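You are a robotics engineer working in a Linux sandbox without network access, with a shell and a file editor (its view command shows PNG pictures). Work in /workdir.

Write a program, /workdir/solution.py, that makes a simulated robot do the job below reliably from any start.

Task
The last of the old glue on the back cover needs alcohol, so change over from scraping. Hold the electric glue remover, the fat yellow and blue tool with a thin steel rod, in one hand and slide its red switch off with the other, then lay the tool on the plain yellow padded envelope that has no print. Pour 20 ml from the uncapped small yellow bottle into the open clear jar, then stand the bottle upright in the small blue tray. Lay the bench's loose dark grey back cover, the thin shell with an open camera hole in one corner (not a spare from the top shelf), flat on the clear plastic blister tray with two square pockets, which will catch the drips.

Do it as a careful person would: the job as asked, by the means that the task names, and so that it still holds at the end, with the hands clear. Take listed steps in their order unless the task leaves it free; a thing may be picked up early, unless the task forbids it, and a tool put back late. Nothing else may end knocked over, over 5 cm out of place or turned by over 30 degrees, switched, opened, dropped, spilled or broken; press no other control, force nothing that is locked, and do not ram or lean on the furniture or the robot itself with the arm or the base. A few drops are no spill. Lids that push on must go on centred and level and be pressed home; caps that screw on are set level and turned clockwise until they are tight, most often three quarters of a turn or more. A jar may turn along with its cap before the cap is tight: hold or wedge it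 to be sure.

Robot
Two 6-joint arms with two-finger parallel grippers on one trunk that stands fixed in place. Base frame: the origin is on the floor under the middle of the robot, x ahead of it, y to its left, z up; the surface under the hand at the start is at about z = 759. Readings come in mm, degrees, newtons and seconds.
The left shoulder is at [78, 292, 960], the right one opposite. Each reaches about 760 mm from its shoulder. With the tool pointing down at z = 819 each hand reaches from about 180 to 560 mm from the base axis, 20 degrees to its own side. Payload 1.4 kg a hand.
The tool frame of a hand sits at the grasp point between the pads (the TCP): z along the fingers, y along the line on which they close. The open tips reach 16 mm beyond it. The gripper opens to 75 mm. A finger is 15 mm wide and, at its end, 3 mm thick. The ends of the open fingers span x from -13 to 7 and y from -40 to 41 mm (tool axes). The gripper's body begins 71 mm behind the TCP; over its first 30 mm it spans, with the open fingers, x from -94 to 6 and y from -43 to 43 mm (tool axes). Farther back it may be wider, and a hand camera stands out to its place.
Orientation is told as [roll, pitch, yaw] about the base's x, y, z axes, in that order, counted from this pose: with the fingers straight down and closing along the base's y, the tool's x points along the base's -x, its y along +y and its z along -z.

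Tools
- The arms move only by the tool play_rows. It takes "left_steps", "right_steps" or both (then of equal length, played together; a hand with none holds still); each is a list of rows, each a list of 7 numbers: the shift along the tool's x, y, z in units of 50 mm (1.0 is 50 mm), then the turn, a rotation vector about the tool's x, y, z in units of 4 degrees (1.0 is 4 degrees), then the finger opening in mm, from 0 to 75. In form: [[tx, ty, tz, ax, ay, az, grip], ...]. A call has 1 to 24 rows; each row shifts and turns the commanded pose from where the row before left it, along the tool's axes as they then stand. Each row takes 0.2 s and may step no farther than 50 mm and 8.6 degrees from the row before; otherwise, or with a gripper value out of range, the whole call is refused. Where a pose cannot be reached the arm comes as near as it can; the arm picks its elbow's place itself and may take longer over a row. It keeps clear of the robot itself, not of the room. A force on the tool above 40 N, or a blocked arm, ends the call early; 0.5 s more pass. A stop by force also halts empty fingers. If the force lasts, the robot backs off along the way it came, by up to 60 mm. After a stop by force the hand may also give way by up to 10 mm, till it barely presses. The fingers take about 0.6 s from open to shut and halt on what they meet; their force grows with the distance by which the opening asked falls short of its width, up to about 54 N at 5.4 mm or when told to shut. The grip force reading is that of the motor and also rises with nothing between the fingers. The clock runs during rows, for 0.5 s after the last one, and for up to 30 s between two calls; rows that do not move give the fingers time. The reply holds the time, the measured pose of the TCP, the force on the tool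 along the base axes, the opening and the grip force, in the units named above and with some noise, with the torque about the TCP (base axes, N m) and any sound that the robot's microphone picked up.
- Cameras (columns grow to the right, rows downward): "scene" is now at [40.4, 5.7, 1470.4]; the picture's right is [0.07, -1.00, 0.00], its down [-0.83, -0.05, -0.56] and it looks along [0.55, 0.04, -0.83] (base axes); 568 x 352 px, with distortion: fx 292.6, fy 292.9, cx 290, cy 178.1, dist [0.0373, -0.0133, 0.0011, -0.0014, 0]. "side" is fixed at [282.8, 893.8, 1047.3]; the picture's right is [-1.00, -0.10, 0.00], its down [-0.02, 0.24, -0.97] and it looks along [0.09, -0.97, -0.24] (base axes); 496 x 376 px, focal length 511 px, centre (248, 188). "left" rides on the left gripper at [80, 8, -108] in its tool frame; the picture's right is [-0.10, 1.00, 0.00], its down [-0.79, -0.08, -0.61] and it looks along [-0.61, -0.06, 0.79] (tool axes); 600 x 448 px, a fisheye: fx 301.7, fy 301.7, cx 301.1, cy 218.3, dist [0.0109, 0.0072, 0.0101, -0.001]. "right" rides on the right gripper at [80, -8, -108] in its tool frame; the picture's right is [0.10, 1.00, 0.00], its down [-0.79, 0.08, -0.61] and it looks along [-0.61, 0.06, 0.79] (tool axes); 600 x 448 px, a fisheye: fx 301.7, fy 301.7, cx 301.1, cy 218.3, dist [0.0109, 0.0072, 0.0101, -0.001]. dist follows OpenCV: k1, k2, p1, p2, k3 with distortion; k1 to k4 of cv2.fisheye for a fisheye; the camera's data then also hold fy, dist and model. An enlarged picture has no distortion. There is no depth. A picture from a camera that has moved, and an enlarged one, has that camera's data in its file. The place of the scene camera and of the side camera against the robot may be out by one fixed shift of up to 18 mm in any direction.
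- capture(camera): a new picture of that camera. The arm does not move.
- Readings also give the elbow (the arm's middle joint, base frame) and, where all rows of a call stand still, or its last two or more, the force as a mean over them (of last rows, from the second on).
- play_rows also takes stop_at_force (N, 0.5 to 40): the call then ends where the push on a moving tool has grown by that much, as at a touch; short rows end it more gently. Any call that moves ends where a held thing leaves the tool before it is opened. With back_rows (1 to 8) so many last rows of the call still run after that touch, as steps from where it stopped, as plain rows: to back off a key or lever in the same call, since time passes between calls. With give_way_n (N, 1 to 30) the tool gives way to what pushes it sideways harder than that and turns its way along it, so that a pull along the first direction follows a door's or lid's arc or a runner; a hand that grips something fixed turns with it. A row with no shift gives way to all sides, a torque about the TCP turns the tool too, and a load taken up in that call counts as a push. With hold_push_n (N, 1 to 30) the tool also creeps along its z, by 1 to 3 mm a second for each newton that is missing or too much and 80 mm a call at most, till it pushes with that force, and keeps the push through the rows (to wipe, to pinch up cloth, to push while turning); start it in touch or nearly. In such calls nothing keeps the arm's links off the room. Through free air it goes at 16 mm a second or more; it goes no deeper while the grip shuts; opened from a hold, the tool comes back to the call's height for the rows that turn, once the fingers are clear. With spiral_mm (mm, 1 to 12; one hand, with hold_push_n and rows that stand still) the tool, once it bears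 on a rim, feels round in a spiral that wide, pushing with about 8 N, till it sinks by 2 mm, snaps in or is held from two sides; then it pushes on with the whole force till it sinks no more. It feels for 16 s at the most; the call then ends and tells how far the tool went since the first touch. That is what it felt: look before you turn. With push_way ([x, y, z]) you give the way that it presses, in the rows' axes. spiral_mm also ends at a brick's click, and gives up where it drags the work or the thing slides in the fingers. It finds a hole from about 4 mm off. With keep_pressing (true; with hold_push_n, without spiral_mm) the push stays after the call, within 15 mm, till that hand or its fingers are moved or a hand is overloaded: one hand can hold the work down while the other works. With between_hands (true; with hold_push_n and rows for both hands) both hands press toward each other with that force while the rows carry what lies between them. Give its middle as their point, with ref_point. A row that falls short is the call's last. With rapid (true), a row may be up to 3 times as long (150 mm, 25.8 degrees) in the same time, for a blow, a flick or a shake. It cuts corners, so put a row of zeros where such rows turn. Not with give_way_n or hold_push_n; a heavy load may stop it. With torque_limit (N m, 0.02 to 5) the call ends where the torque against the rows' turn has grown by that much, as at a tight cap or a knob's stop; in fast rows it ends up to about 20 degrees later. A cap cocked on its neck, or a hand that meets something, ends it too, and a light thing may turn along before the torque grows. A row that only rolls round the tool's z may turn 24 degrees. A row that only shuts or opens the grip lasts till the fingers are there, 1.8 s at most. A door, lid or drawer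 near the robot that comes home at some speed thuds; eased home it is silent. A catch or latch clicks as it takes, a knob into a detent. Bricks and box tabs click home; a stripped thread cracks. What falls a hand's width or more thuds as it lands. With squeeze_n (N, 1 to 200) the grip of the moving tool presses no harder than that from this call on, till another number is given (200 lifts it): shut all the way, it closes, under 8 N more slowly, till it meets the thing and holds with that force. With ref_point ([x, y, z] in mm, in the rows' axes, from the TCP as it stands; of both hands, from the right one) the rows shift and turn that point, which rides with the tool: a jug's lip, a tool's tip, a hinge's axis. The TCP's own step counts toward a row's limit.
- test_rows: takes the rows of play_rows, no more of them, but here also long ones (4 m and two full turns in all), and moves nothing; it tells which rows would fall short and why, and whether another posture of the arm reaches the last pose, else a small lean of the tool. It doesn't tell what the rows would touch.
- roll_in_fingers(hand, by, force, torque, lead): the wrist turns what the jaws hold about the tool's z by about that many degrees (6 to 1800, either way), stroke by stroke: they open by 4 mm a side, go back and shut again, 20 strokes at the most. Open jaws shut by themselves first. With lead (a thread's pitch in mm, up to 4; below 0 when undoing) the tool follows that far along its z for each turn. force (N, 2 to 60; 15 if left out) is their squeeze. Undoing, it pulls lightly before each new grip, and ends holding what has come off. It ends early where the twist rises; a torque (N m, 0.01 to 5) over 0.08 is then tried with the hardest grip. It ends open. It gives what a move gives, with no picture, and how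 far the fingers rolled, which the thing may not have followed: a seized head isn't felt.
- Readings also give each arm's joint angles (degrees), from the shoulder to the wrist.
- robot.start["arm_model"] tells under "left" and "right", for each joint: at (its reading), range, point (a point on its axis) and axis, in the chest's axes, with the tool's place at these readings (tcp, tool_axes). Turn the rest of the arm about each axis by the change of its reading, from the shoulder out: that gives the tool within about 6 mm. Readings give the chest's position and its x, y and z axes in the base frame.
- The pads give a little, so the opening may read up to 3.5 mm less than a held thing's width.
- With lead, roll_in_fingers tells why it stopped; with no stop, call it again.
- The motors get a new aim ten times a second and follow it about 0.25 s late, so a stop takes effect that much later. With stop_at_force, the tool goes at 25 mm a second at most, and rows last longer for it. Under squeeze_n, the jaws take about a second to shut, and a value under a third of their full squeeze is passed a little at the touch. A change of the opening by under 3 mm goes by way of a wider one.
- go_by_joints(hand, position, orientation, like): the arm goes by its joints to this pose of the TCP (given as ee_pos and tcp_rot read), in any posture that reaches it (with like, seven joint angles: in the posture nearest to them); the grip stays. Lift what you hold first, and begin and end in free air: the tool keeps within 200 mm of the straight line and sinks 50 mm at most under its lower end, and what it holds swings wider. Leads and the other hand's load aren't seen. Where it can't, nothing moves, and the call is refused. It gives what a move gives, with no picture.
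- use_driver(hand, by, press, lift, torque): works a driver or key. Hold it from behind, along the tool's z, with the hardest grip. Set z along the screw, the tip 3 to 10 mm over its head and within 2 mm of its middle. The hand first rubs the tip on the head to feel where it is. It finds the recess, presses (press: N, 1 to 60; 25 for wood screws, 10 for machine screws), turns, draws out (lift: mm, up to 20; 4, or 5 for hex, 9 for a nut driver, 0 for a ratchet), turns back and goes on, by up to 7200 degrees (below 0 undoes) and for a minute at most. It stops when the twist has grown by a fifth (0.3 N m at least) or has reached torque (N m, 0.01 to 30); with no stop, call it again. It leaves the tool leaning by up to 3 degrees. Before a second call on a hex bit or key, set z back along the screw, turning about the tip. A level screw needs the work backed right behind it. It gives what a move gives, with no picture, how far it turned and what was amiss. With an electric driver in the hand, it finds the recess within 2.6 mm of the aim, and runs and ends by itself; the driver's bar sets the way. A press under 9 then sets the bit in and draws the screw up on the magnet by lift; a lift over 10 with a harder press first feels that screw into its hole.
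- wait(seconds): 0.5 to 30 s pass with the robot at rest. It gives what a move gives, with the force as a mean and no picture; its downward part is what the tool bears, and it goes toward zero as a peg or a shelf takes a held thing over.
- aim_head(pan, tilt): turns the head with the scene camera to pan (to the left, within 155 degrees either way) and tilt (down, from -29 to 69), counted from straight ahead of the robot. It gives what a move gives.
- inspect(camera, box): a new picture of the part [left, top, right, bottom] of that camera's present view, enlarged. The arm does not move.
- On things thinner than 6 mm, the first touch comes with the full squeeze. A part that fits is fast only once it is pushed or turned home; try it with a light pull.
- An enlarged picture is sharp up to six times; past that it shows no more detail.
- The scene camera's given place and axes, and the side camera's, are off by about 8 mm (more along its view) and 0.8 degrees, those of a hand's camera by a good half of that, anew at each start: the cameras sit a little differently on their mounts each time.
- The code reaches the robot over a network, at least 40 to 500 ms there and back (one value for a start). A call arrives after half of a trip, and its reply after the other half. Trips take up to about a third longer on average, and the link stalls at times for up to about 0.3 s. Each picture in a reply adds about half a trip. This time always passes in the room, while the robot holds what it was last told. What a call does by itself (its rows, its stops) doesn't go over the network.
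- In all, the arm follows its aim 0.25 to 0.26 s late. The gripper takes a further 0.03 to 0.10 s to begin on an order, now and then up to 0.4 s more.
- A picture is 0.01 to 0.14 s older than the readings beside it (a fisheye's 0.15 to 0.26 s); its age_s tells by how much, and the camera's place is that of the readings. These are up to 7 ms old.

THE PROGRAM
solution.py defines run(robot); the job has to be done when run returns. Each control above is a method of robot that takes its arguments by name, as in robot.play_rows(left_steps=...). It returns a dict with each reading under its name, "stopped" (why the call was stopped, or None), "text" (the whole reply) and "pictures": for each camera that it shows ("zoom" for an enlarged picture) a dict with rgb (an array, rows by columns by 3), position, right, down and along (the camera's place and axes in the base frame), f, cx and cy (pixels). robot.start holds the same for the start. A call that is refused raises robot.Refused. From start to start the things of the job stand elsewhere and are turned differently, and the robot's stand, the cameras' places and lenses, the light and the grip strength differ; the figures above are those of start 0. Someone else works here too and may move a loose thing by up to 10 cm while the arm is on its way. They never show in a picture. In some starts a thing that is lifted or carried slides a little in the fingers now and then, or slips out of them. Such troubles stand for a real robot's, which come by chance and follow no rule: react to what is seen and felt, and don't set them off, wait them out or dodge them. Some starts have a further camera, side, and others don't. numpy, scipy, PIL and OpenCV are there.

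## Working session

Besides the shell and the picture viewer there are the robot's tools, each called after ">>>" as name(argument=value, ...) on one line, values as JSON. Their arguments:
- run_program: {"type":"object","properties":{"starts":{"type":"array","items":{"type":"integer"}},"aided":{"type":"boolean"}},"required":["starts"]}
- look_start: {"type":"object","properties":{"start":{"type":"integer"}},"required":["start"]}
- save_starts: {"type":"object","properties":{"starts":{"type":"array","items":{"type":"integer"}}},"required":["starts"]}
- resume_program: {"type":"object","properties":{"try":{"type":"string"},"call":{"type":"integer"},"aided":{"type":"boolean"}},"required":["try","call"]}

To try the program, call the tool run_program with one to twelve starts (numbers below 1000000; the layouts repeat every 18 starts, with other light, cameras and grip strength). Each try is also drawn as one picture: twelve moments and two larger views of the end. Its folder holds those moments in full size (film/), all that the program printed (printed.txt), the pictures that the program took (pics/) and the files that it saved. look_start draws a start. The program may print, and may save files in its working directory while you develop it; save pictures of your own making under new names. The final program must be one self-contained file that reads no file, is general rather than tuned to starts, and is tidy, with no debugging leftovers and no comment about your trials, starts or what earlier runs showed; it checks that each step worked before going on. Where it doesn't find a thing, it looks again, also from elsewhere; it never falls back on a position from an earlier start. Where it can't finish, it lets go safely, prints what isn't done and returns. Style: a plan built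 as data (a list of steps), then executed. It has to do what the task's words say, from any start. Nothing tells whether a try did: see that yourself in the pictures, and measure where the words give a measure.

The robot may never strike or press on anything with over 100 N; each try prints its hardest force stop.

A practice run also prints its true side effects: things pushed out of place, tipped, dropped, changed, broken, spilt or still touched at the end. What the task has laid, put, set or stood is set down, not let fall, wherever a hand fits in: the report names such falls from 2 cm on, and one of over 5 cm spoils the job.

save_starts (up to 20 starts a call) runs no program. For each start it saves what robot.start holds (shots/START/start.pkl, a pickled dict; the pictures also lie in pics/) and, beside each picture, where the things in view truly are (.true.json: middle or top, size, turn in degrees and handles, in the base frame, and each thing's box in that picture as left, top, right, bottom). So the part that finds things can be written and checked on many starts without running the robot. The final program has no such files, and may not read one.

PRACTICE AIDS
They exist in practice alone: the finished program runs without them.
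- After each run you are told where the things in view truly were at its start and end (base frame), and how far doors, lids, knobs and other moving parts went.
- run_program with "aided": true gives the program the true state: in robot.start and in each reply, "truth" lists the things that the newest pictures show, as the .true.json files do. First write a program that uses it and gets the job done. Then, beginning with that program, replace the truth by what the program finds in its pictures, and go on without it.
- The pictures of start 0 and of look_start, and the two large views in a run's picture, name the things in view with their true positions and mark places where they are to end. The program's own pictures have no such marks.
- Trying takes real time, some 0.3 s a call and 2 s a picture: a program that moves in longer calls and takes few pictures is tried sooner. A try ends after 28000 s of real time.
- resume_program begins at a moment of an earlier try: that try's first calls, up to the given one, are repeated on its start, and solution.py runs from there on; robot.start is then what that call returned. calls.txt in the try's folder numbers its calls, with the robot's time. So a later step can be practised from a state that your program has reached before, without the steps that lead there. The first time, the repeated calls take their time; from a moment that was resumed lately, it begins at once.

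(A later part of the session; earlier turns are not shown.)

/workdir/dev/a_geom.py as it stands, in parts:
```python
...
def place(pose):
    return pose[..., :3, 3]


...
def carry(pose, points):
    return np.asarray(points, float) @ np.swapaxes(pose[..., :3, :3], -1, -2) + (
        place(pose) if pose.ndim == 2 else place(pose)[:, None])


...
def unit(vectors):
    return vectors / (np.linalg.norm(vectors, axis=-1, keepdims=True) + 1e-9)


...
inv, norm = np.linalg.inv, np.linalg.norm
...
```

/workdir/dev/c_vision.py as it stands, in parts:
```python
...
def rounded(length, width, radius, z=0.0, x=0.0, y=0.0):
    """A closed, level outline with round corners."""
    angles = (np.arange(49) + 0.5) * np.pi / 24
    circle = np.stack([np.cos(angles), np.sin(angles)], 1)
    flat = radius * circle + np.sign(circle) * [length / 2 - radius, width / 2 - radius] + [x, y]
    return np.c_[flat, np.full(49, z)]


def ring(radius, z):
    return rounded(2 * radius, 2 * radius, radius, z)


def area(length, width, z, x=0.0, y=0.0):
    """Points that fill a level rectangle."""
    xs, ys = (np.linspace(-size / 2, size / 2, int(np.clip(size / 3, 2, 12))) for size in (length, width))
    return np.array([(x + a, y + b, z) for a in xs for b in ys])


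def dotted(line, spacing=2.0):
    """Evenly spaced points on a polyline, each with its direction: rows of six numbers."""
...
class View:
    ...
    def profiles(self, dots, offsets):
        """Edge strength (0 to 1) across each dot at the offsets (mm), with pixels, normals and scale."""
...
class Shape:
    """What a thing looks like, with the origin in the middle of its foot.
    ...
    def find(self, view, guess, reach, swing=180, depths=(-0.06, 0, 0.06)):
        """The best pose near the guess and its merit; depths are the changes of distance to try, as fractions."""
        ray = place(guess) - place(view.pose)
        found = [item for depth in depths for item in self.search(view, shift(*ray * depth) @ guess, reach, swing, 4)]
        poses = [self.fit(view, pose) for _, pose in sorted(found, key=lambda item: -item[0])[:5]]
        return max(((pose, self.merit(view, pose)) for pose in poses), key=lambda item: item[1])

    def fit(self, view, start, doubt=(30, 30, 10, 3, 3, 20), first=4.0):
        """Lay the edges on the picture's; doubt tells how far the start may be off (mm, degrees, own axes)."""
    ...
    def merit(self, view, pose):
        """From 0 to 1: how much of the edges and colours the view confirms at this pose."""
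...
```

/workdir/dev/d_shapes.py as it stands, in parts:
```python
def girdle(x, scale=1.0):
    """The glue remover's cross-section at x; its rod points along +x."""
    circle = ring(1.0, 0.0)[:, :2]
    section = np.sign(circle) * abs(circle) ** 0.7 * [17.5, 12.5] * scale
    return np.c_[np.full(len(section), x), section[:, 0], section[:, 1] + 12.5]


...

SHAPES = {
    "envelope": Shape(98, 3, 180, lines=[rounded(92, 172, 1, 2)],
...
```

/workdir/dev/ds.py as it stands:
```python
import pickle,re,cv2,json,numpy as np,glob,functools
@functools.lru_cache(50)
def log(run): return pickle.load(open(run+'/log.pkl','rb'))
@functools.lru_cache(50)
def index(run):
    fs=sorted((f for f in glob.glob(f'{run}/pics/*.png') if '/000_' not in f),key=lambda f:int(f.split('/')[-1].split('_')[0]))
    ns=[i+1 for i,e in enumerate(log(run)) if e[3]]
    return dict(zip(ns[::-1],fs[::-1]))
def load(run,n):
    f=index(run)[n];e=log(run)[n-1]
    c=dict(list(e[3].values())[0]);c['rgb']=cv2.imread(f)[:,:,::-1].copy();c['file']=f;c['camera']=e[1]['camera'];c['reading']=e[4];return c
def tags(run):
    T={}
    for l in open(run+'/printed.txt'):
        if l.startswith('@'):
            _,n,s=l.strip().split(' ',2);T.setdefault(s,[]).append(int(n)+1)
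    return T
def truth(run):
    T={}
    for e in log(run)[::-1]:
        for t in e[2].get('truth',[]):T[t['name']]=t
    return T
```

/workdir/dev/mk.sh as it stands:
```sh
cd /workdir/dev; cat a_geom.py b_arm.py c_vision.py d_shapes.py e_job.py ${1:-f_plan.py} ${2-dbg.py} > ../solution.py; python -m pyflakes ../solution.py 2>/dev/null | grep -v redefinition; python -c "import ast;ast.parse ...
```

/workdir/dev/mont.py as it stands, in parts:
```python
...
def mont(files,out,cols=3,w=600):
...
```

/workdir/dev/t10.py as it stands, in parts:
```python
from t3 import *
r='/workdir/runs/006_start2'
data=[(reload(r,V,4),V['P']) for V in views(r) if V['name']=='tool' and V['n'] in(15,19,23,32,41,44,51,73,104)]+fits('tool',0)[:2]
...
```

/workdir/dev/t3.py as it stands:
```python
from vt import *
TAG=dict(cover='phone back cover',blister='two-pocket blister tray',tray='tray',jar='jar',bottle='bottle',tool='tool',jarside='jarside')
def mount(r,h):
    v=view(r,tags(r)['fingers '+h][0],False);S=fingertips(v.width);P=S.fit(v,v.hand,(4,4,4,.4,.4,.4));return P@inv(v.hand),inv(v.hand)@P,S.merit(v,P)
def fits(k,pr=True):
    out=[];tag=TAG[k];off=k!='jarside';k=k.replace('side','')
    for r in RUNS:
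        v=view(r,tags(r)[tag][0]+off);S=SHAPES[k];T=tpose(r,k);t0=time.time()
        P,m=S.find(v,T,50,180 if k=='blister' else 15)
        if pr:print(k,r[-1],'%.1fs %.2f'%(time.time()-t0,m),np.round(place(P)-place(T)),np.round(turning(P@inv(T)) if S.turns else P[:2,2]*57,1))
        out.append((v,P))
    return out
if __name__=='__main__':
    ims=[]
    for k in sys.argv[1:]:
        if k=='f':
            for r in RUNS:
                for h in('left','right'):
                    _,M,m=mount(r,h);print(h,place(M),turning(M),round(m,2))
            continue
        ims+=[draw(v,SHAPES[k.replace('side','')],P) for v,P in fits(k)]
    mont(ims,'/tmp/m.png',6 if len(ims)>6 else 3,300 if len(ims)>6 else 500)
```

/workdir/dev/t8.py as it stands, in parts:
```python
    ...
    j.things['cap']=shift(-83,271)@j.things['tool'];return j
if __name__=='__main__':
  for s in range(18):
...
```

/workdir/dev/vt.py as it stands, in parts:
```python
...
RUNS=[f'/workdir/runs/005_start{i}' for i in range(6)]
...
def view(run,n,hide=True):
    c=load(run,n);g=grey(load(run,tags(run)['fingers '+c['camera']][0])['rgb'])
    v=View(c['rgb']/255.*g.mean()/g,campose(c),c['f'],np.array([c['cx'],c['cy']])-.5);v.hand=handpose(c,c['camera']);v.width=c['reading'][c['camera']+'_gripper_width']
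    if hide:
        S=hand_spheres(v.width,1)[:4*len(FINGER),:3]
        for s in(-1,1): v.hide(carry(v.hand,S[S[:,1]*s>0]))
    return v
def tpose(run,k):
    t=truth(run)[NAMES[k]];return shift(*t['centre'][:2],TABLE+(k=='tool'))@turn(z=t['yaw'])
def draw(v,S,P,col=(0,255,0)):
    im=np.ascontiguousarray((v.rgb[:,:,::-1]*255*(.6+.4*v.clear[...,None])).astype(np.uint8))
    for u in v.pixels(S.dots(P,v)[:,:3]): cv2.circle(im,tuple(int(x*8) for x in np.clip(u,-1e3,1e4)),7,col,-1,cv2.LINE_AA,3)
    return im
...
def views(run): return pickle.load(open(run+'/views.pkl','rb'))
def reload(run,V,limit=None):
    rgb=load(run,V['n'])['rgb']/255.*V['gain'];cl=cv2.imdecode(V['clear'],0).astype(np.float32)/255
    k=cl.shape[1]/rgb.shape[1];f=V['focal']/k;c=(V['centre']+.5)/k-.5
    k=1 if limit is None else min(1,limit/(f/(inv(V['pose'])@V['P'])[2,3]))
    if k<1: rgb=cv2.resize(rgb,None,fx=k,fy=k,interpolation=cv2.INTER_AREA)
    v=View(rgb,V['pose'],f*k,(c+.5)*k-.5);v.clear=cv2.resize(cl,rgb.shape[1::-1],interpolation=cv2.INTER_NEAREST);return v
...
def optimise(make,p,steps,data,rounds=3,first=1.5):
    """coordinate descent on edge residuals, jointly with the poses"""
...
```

View /tmp/m.png

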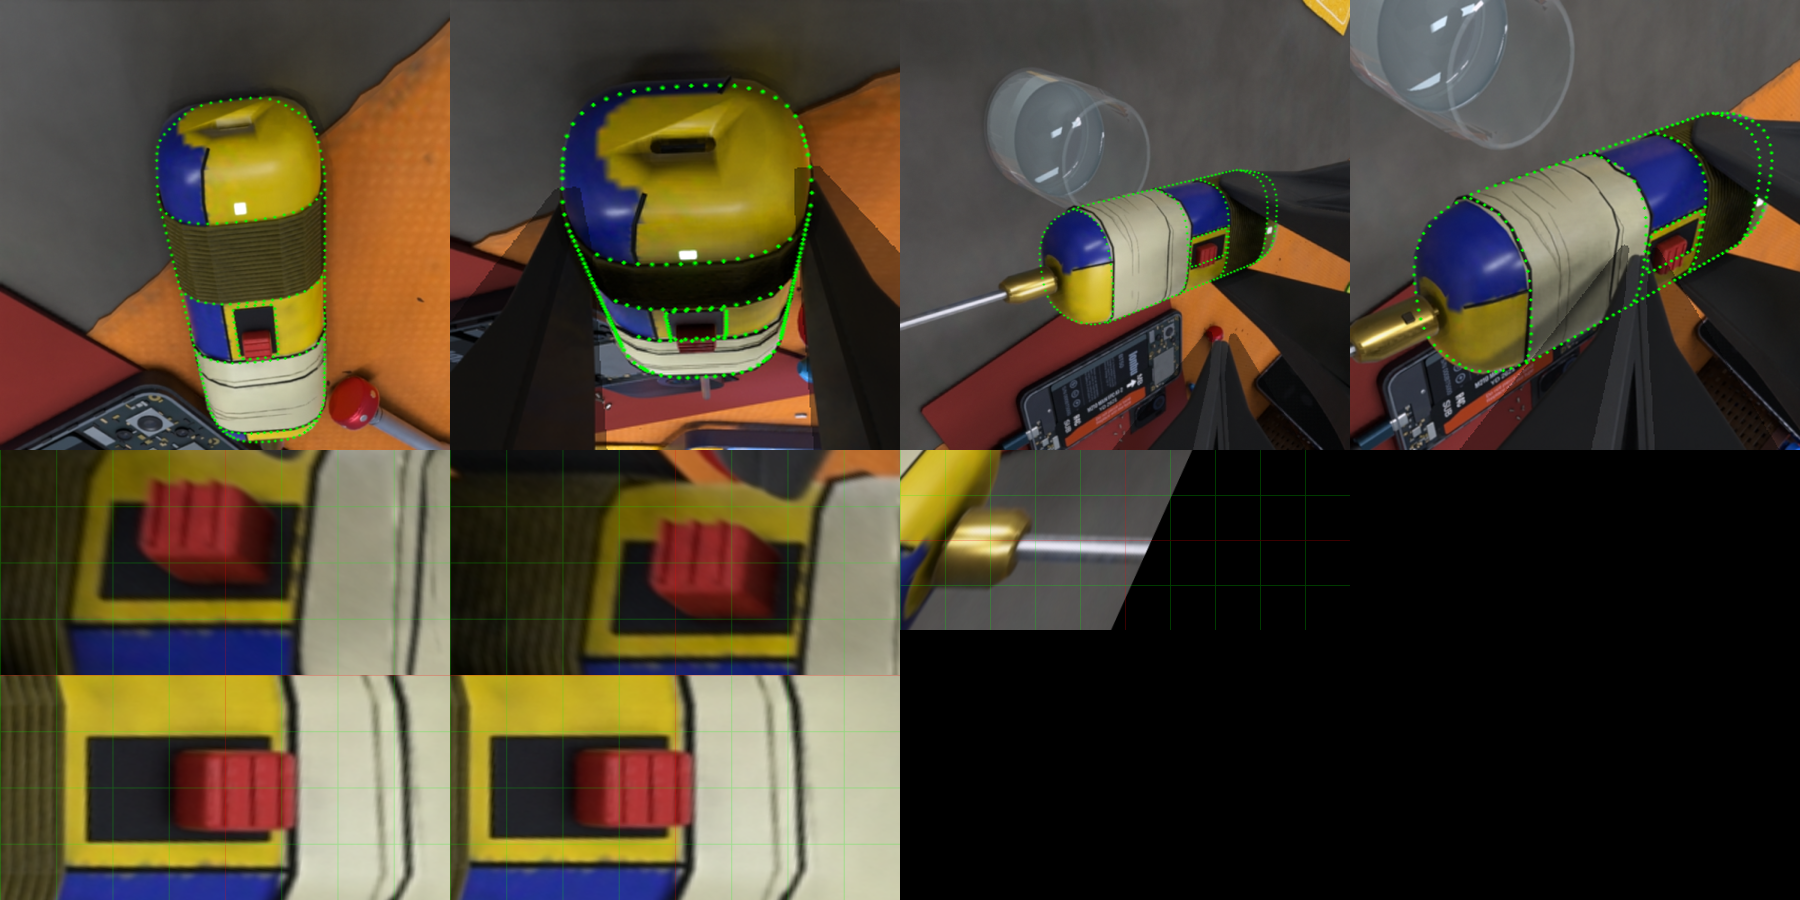

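```bash
cd /workdir/dev; cat > t11.py <<'E'
from t3 import *
r='/workdir/runs/006_start2'
data=[(reload(r,V,4),V['P']) for V in views(r) if V['name']=='jar' and 125<V['n']<152]
def make(p):
    return Shape(30,64,0,lines=[ring(p['ro'],64),ring(p['ri'],64),ring(p['rl'],p['zl'])],bands=[ring(p['rf'],p['zf'])],solids=[np.vstack([ring(p['r0'],0),ring(30,p['z0']),ring(30,p['zs']),ring(p['ro'],64)])])
p=dict(ro=28,ri=26.5,rl=28.3,zl=26,rf=28.3,zf=2,r0=29.5,z0=1,zs=51)
S=make(p);data=[(v,S.find(v,P,10,depths=(-.06,-.03,0,.03,.06))[0]) for v,P in data]
for rr in RUNS[:2]:
    v=view(rr,tags(rr)['jarside'][0]);data.append((v,S.find(v,tpose(rr,'jar'),50)[0]))
st=dict(zl=.3,rl=.15,ro=.15,ri=.15,rf=.2,zf=.3,r0=.3,z0=.5,zs=1)
p,Ps=optimise(make,p,st,data,5,1)
S=make(p);print([round(float(S.merit(v,P)),2) for (v,_),P in zip(data,Ps)])
ims=[draw(data[i][0],S,Ps[i]) for i in(2,5,9,11)]
VV=[V for V in views(r) if V['name']=='bottle' and V['n']>20]
data=[(reload(r,V,4),V['P']) for V in VV]+fits('bottle',0)
def make(p): return Shape(18,95,0,lines=[ring(p['ri'],95),ring(p['ro'],95)],solids=[np.vstack([ring(p['r0'],0),ring(18,3),ring(18,p['zs']),ring(p['r1'],p['zs']+6)])])
p=dict(ri=8.3,ro=9.5,r0=17,zs=66,r1=16.5)
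p,Ps=optimise(make,p,dict(ri=.15,ro=.15,zs=1.5,r0=.5,r1=.3),data,5,1)
S=make(p);print([round(float(S.merit(v,P)),2) for (v,_),P in zip(data,Ps)],[V['n'] for V in VV])
ims+=[draw(data[i][0],S,Ps[i]) for i in(0,2,4,-3)]
mont(ims,'/tmp/m.png',4,450)
E
python t11.py
```

```text
0.547 ro=28.00 ri=26.05 rl=28.30 zl=26.30 rf=27.50 zf=0.80 r0=29.20 z0=1.50 zs=48.00
0.553 ro=28.00 ri=25.98 rl=28.30 zl=26.45 rf=27.10 zf=0.20 r0=28.60 z0=2.25 zs=48.50
0.556 ro=28.05 ri=25.98 rl=28.25 zl=26.55 rf=26.83 zf=-0.20 r0=28.30 z0=2.42 zs=47.17
0.557 ro=28.05 ri=26.01 rl=28.25 zl=26.55 rf=26.63 zf=-0.50 r0=28.15 z0=2.67 zs=47.67
0.557 ro=28.02 ri=25.98 rl=28.25 zl=26.67 rf=26.47 zf=-0.74 r0=27.97 z0=2.77 zs=47.47
[0.92, 0.92, 0.9, 0.89, 0.89, 0.92, 0.91, 0.91, 0.92, 0.94, 0.93, 0.95]
0.874 ri=8.60 ro=8.90 r0=18.00 zs=66.00 r1=15.30
0.894 ri=8.68 ro=8.68 r0=18.00 zs=66.00 r1=14.70
0.893 ri=8.68 ro=8.68 r0=18.00 zs=66.00 r1=14.30
0.893 ri=8.68 ro=8.68 r0=18.12 zs=66.38 r1=14.00
0.893 ri=8.71 ro=8.71 r0=18.12 zs=66.38 r1=13.76
[1.0, 1.0, 1.0, 1.0, 1.0, 1.0, 1.0, 1.0, 1.0, 1.0, 1.0, 1.0, 1.0, 1.0] [99, 103, 108, 115, 117, 119, 164, 179]
```

View /tmp/m.png

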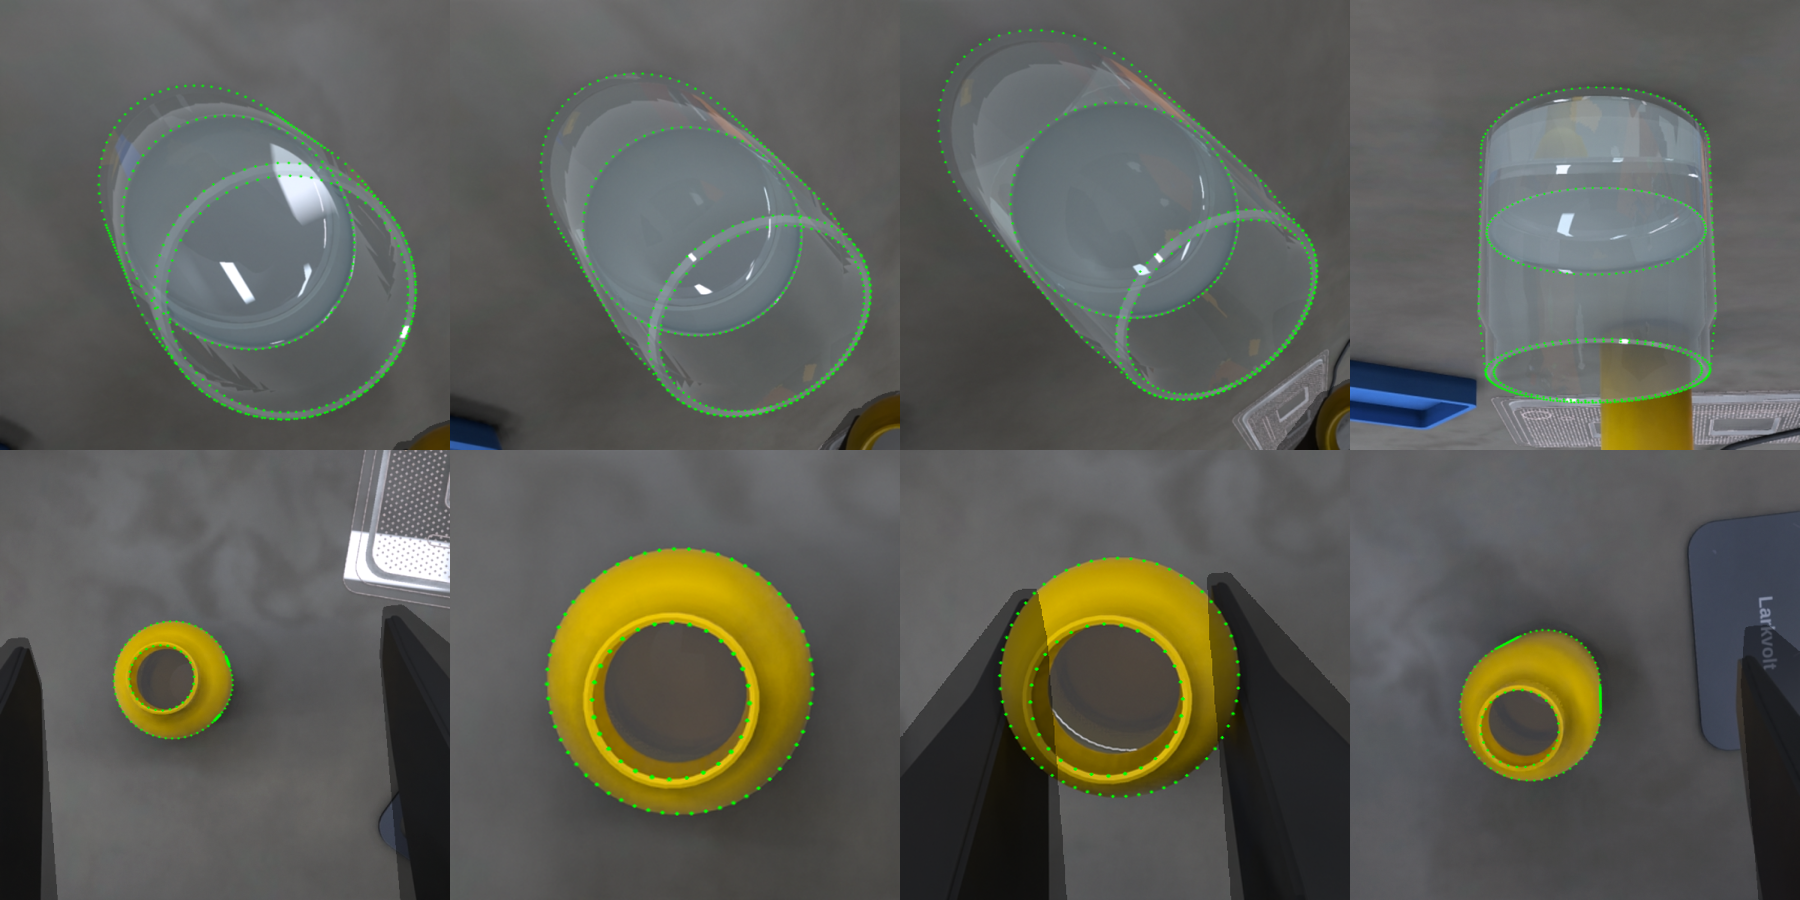

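```bash
cd /workdir/dev; python - <<'E'
s=open('d_shapes.py').read()
s=s.replace("[17.5, 12.5] * scale","[17.7, 12.3] * scale")
a=s.index('    "jar":');
s=s[:a]+'''    "jar": jar_shape(26.6),
    "bottle": Shape(18, 95, 0, lines=[ring(8.7, 95)], solids=[np.vstack([ring(17.5, 0), ring(18, 66), ring(14.5, 72)])],
                    patches=[("yellow", 1, ring(15, 10)), ("yellow", 1, ring(15, 65))]),
    "cap": Shape(13, 49, 0, solids=[np.vstack([ring(13, 0), ring(13, 22)])],
                 patches=[("dark", 1, ring(7, 12)), ("dark", -1, ring(36, 12))]),
    "tool": Shape(55, 25, 360, lines=[rounded(16.4, 9.3, 0.5, 25, -4.1), [(-14, -7.3, 24.5), (7, -7.3, 24.5)]],
                  bands=[girdle(x) for x in (-36, -13.8, 7, 39)],
                  solids=[np.vstack([girdle(x, scale) for x, scale in (
                      (-50.5, 0.25), (-48, 0.66), (-43, 0.93), (-36, 1), (36, 1), (43, 0.93), (48, 0.78), (50.5, 0.59))])],
                  patches=[("yellow", 1, area(14, 5, 23.5, -3, 9.5)), ("blue", 1, area(14, 3, 23, -3, -11.5)),
                           ("pale", 1, area(24, 22, 24, 24)), ("yellow", 0.5, area(5, 12, 23, -41, 3))]),
}
'''
s=s.replace('''SHAPES = {''','''def jar_shape(*levels):
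    return Shape(30, 64, 0, lines=[ring(28, 64), ring(26, 64), *(ring(28.25, z) for z in levels)],
                 solids=[np.vstack([ring(28, 0), ring(30, 2.7), ring(30, 48), ring(28, 64)])])


SHAPES = {''')
open('d_shapes.py','w').write(s)
E
cat > t12.py <<'E'
from vt import *
def level(view,jar,lo=10,hi=56):
    heights,dots=np.arange(lo,hi,.1),dotted(ring(28.25,0),3)
    rings=np.vstack([dots+[0,0,z,0,0,0] for z in heights])
    s=view.profiles(np.c_[carry(jar,rings[:,:3]),rings[:,3:]@jar[:3,:3].T],np.zeros(1))[0].reshape(len(heights),-1).mean(1)
    return heights[s.argmax()],s.max()
if __name__=='__main__':
  r='/workdir/runs/006_start2';B=jar_shape();ims=[]
  for V in views(r):
    if V['name']=='jar' and V['n']>100:
        o=[]
        for lim in(3,4.5):
            v=reload(r,V,lim);P,m=B.find(v,V['guess'],14,depths=(-.08,-.04,0,.04,.08));z,s=level(v,P);S=jar_shape(z);Q=S.fit(v,P,first=.8);z2,s2=level(v,Q)
            o.append('%.2f %s %s z %.1f %.2f -> %.1f %.2f'%(m,np.round(place(P)-place(V['guess'])),np.round(P[:2,2]*57,1),z,s,z2,s2))
        ims.append(draw(v,S,Q));print(V['n'],' | '.join(o))
  mont(ims[-4:],'/tmp/m.png',4,450)
E
python t12.py
```

```text
120 1.00 [ 4. 12. -4.] [-3.1  4.3] z 42.6 0.63 -> 42.5 0.63 | 1.00 [ 4. 12. -4.] [-3.1  4.3] z 42.6 0.63 -> 42.5 0.63
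123 0.95 [-1.  0.  4.] [-0.1 -1.1] z 26.0 0.60 -> 26.2 0.60 | 0.98 [ 1. -1.  3.] [-1.5 -0.1] z 22.3 0.47 -> 25.0 0.56
126 0.99 [ 0. -3.  1.] [0.1 2.2] z 21.0 0.44 -> 23.1 0.51 | 0.96 [ 0. -3.  1.] [0.1 2.3] z 21.3 0.40 -> 21.8 0.45
128 0.95 [ 0. -2. -1.] [0.1 2. ] z 23.0 0.46 -> 24.1 0.51 | 0.95 [ 0. -2. -1.] [-0.2  2.1] z 23.6 0.41 -> 24.8 0.48
130 0.91 [1. 1. 3.] [-0.2  0.6] z 24.9 0.53 -> 25.5 0.53 | 0.91 [1. 0. 2.] [0.1 1.1] z 23.8 0.45 -> 24.3 0.48
133 0.87 [ 1.  1. -0.] [-0.4 -0.6] z 25.3 0.52 -> 26.2 0.53 | 0.87 [ 1.  1. -0.] [-0.4 -0.6] z 24.8 0.51 -> 25.0 0.52
136 0.88 [ 1.  1. -0.] [-1.5 -1. ] z 25.8 0.49 -> 26.2 0.48 | 0.88 [ 1.  1. -0.] [-1.7 -0.9] z 25.0 0.49 -> 25.2 0.50
139 0.90 [2. 2. 1.] [-2. -1.] z 25.7 0.49 -> 26.7 0.50 | 0.89 [0. 1. 1.] [-0.6 -1. ] z 25.3 0.48 -> 26.3 0.46
142 0.88 [-1.  1. -1.] [-0.3 -0.7] z 25.2 0.48 -> 26.2 0.47 | 0.88 [-1. -3. -2.] [-0.2  2.2] z 19.9 0.35 -> 19.8 0.37
145 0.94 [-0.  1. -0.] [ 1.7 -1.4] z 25.4 0.49 -> 27.1 0.51 | 0.95 [-0.  1. -1.] [ 1.5 -1.4] z 25.5 0.46 -> 26.8 0.49
148 0.95 [1. 2. 1.] [ 0.4 -1.6] z 24.7 0.47 -> 25.6 0.49 | 0.96 [1. 2. 0.] [ 0.2 -1.6] z 24.8 0.45 -> 25.6 0.49
151 0.96 [-2.  0. -0.] [ 1.4 -0.7] z 24.6 0.46 -> 25.5 0.48 | 0.96 [-2.  0. -0.] [ 1.3 -0.8] z 24.7 0.39 -> 25.2 0.45
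153 0.96 [0. 4. 1.] [-0.2 -1.8] z 24.6 0.46 -> 24.6 0.45 | 0.97 [0. 4. 1.] [-0.3 -1.9] z 24.9 0.39 -> 24.8 0.39
156 0.94 [ 0.  2. -1.] [-0.  -3.1] z 26.9 0.36 -> 26.4 0.35 | 0.93 [ 0.  2. -1.] [ 0.  -3.1] z 28.9 0.28 -> 29.1 0.28
159 0.95 [-1. -1. -1.] [-1.  -0.2] z 28.6 0.36 -> 28.4 0.36 | 0.94 [-0. -3. -1.] [-1.3  0.3] z 14.5 0.31 -> 14.6 0.32
```

```bash
cd /workdir/runs/006_start2; awk '$1>=76 && $1<=222' log.txt | grep -E '>> (lay|take)|lower|see (env|tray|cover|blis|tool)|grip|#' | awk '{$0=$0; print}' | sed 's/lag.*F/F/; s/  */ /g' | cut -c1-120; cd ../../dev; cat > t13.py <<'E'
from vt import *
for r in RUNS:
    v=view(r,tags(r)['jarside'][0]);S=SHAPES['jar'];P,m=S.find(v,tpose(r,'jar'),50,depths=(-.16,-.08,0,.08,.16))
    eye=place(inv(P)@v.pose);d=dotted(ring(28.25,0),1.5);d=d[unit(d[:,:3])@unit(eye*[1,1,0])>.3]
    hs=np.arange(-5,60,.1);R=np.vstack([d+[0,0,z,0,0,0] for z in hs]);R=np.c_[carry(P,R[:,:3]),R[:,3:]@P[:3,:3].T]
    s=np.concatenate([v.profiles(q,np.zeros(1))[0] for q in np.array_split(R,2)]).reshape(len(hs),-1).mean(1)
    from scipy.ndimage import maximum_filter1d as mf
    print('%.2f'%m,P[:2,2]*57,[(round(float(hs[i]),1),round(float(s[i]),2)) for i in np.where((s==mf(s,15))&(s>.2))[0]])
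E
python t13.py
```

```text
76 see tool check_hold 0.66 [399.3 -0.3 911.3] tilt [-0.5 -0.5] yaw -104.5 
76 see tool check_hold 0.66 [399.3 -0.2 911.3] tilt [-0.5 -0.6] yaw -104.5 ('d', [0.1, -0.3, -0.3])
76 grip [-28.1 -0.3 22.7] z [ 33. 0.2 -46.9] y [-1.4 57.3 -0.7]
76 >> lay ['envelope'] cpu 55 wall 223
79 see envelope spot 0.93 [348.4 306.2 750.9] tilt [4.2 1.8] yaw -32.6 ('d', [-6.8, 11.9, -8.1])
80 see tool check_hold 0.71 [323. 239.3 880.7] tilt [-3.5 -1. ] yaw 58.8 
80 grip [-28. -0.4 22.6] z [ 33. 0.4 -46.8] y [-1.1 57.3 -0.3]
85 mv l lower 3 at [338.7 275.4 799.6] F [0.7, 1.7, 1.3] w 34.7 49.7 t 151.5
86 mv l lower 2 at [338. 276. 790.9] F [0.1, 0.0, 0.6] w 34.7 50.5 t 152.7
87 mv l lower 1 at [338.7 276.6 786.9] F [-0.6, -0.7, 1.1] w 34.7 49.9 t 153.8
88 mv l lower 1 at [338. 277.1 785.9] F [-0.6, -0.3, 1.8] w 34.7 49.9 t 154.9
89 mv l lower 1 at [339.8 277.7 785.3] F [-1.1, 0.9, 3.1] w 34.7 49.5 t 156.0
90 mv l lower 1 at [340.2 278.1 785. ] F [-2.2, -0.5, 5.7] w 34.7 49.8 t 157.1
91 mv l lower 1 at [342.1 279.2 784.6] F [-2.6, 0.9, 6.3] w 34.7 50.2 t 158.2
92 mv l grip 3 at [339.6 279.6 779.4] F [0.0, -0.8, 1.2] w 42.5 0.1 t 159.9
93 mv l grip 3 at [340.1 279.6 779.1] F [0.5, -1.1, 0.8] w 59.5 0.1 t 161.7
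95 see tool spot 0.82 [356.5 301.8 763.6] tilt [-0.9 0.6] yaw 57.8 ('d', [-0.7, -1.5, 1.0])
96 >> take ['bottle', 'tray'] cpu 58 wall 263
113 mv l grip 3 at [356.4 -79.4 800.7] F [-0.8, 0.7, 0.1] w 33.2 50.0 t 195.6
115 grip [-1.2 -0.1 52.2] z [-30. 0.9 -48.8] y [-0.2 57.3 1.1]
117 grip [-1.7 0.7 49.9] z [-30.7 1.7 -48.3] y [-0.2 57.3 2.1]
119 grip [-1.6 0.6 49.5] z [-30.3 1.2 -48.6] y [-0.3 57.3 1.6]
160 >> lay ['tray'] cpu 69 wall 459
163 see tray spot 1.00 [274. 16.7 767.3] tilt [1. 5.8] yaw 11.9 ('d', [2.3, 3.5, 8.3])
164 grip [-1.9 0.3 50.2] z [-31.3 -0.1 -48. ] y [-0.3 57.3 0.1]
168 mv l lower 3 at [273.7 29.1 828.6] F [1.1, 0.6, -0.9] w 33.1 49.4 t 279.6
169 mv l lower 2 at [275.1 27.6 823. ] F [-1.9, -0.1, 2.2] w 33.1 49.2 t 280.9
170 mv l lower 1 at [276.1 27.5 818.9] F [0.1, 1.6, 1.4] w 33.1 49.4 t 282.0
171 mv l lower 1 at [275.4 28.1 816.2] F [0.4, -0.4, 2.3] w 33.1 49.4 t 283.1
172 mv l lower 1 at [275.3 27.5 814.4] F [0.2, 0.3, 1.8] w 33.1 49.7 t 284.2
173 mv l lower 1 at [275. 27.8 812.2] F [-2.5, 2.1, 1.8] w 33.1 49.3 t 285.3
174 mv l lower 1 at [275.1 27.4 812.1] F [-0.3, 0.5, 3.4] w 33.1 49.2 t 286.4
175 mv l lower 1 at [275.1 26.6 812.4] F [-1.0, 1.9, 4.6] w 33.1 49.7 t 287.5
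176 mv l grip 3 at [274. 26.3 809.7] F [-0.9, 0.8, 2.3] w 44.3 0.0 t 289.2
177 mv l grip 3 at [273.7 26.2 809.7] F [-1.6, 1.0, 1.2] w 74.9 0.0 t 290.9
180 >> take ['cover', 'blister'] cpu 71 wall 527
183 see cover spot 1.00 [ 304.8 -240.9 759.9] tilt [0.8 0.4] yaw -28.6 ('d', [7.7, 23.8, 0.9])
186 see cover spot 1.00 [ 304.1 -241.8 758.2] tilt [0.7 0.4] yaw -28.5 ('d', [-2.1, -1.5, -1.2])
189 see cover spot 1.00 [ 305.3 -241.4 757.1] tilt [-0.2 0.1] yaw -28.7 ('d', [0.1, -0.2, -0.3])
191 mv r lower 2 at [ 344.1 -204.5 781.1] F [1.0, -0.3, 1.8] w 57.9 0.0 t 315.2
192 mv r lower 1 at [ 343.9 -204.7 777.2] F [0.0, -0.4, 1.6] w 57.9 0.0 t 316.3
193 mv r lower 1 at [ 344.4 -203.8 775.1] F [-1.0, -0.2, 2.8] w 57.9 0.1 t 317.4
194 mv r lower 1 at [ 344.2 -203.9 774.7] F [-1.5, -1.1, 3.1] w 57.9 0.0 t 318.5
195 mv r lower 1 at [ 344.2 -203.9 774.6] F [-1.8, -0.1, 4.9] w 57.9 0.0 t 319.6
196 mv r lower 1 at [ 344.3 -203.9 774.5] F [-1.1, -1.4, 5.9] w 57.9 0.0 t 320.7
197 mv r grip 3 at [ 342.1 -203.3 774.5] F [-1.3, -0.5, 5.9] w 37.8 49.9 t 322.4
199 see cover check_hold 0.98 [ 297.4 -244.2 768.9] tilt [1.4 0.3] yaw -28.2 
199 grip [17.5 52.2 17.8] z [ 0. 0. -57.3] y [-57.3 0.7 -0. ]
201 see cover check_hold 0.99 [ 299.2 -242.2 819.6] tilt [1.2 0.3] yaw -28.0 
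201 grip [17.6 52.2 17.8] z [ -0.1 0.1 -57.3] y [-57.3 0.7 0.1]
201 >> lay ['blister'] cpu 74 wall 595
203 see blister spot 0.67 [ 449.8 -220.9 757.9] tilt [ 1.2 -2.1] yaw -2.2 ('d', [4.7, 20.8, -1.1])
204 see cover check_hold 1.00 [ 380.5 -286.6 844.5] tilt [-1.2 1.7] yaw -3.0 
204 grip [17.4 52.2 17.8] z [ 0.3 0.1 -57.3] y [-57.3 0.6 -0.3]
208 mv r lower 3 at [ 471.6 -172.3 797.6] F [-4.5, -2.8, 1.2] w 37.8 49.7 t 339.4
209 mv r lower 2 at [ 473.2 -172.3 789.6] F [0.8, 0.7, 2.1] w 37.8 50.1 t 340.7
210 mv r lower 1 at [ 472.2 -173.1 784.3] F [0.6, 1.2, 1.5] w 37.8 50.3 t 341.9
211 mv r lower 1 at [ 471.9 -173.1 782.6] F [1.8, 1.2, 1.3] w 37.8 50.2 t 342.9
212 mv r lower 1 at [ 471.8 -173. 781.5] F [0.3, 0.0, 2.2] w 37.8 50.5 t 344.0
213 mv r lower 1 at [ 472. -173.5 781. ] F [-3.9, -1.0, 2.9] w 37.8 50.7 t 345.1
214 mv r lower 1 at [ 472. -173.4 780.8] F [-0.5, -0.4, 3.4] w 37.8 49.9 t 346.2
215 mv r lower 1 at [ 472.1 -173.7 780.2] F [-1.1, 0.2, 3.7] w 37.8 49.8 t 347.3
216 mv r grip 3 at [ 471.8 -174.3 778.4] F [1.7, 0.3, 4.1] w 46.2 0.1 t 349.0
217 mv r grip 3 at [ 471.1 -174.9 779.1] F [0.3, 1.4, 0.7] w 57.6 0.1 t 351.2
219 see cover spot 0.93 [ 450.6 -227.1 763.1] tilt [-1. 1.5] yaw -1.1 ('d', [-2.0, -1.9, 0.6])
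0.95 [-0.57 -0.84] [(0.3, 0.58), (3.1, 0.62), (19.6, 0.23), (20.8, 0.22), (26.6, 0.58)]
0.96 [-3.76  0.69] [(0.3, 0.57), (3.0, 0.64), (18.6, 0.24), (20.1, 0.22), (26.6, 0.55)]
0.81 [-1.81  2.52] [(0.3, 0.54), (2.9, 0.63), (26.5, 0.52)]
0.92 [0.88 3.06] [(0.3, 0.52), (3.4, 0.66), (18.2, 0.25), (19.7, 0.21), (26.5, 0.56), (59.9, 0.33)]
0.79 [-0.6   1.94] [(0.3, 0.57), (3.0, 0.64), (19.7, 0.24), (26.5, 0.59), (57.3, 0.41), (59.3, 0.41)]
0.83 [-2.03  1.87] [(0.2, 0.55), (2.9, 0.63), (20.5, 0.21), (26.6, 0.5)]
```

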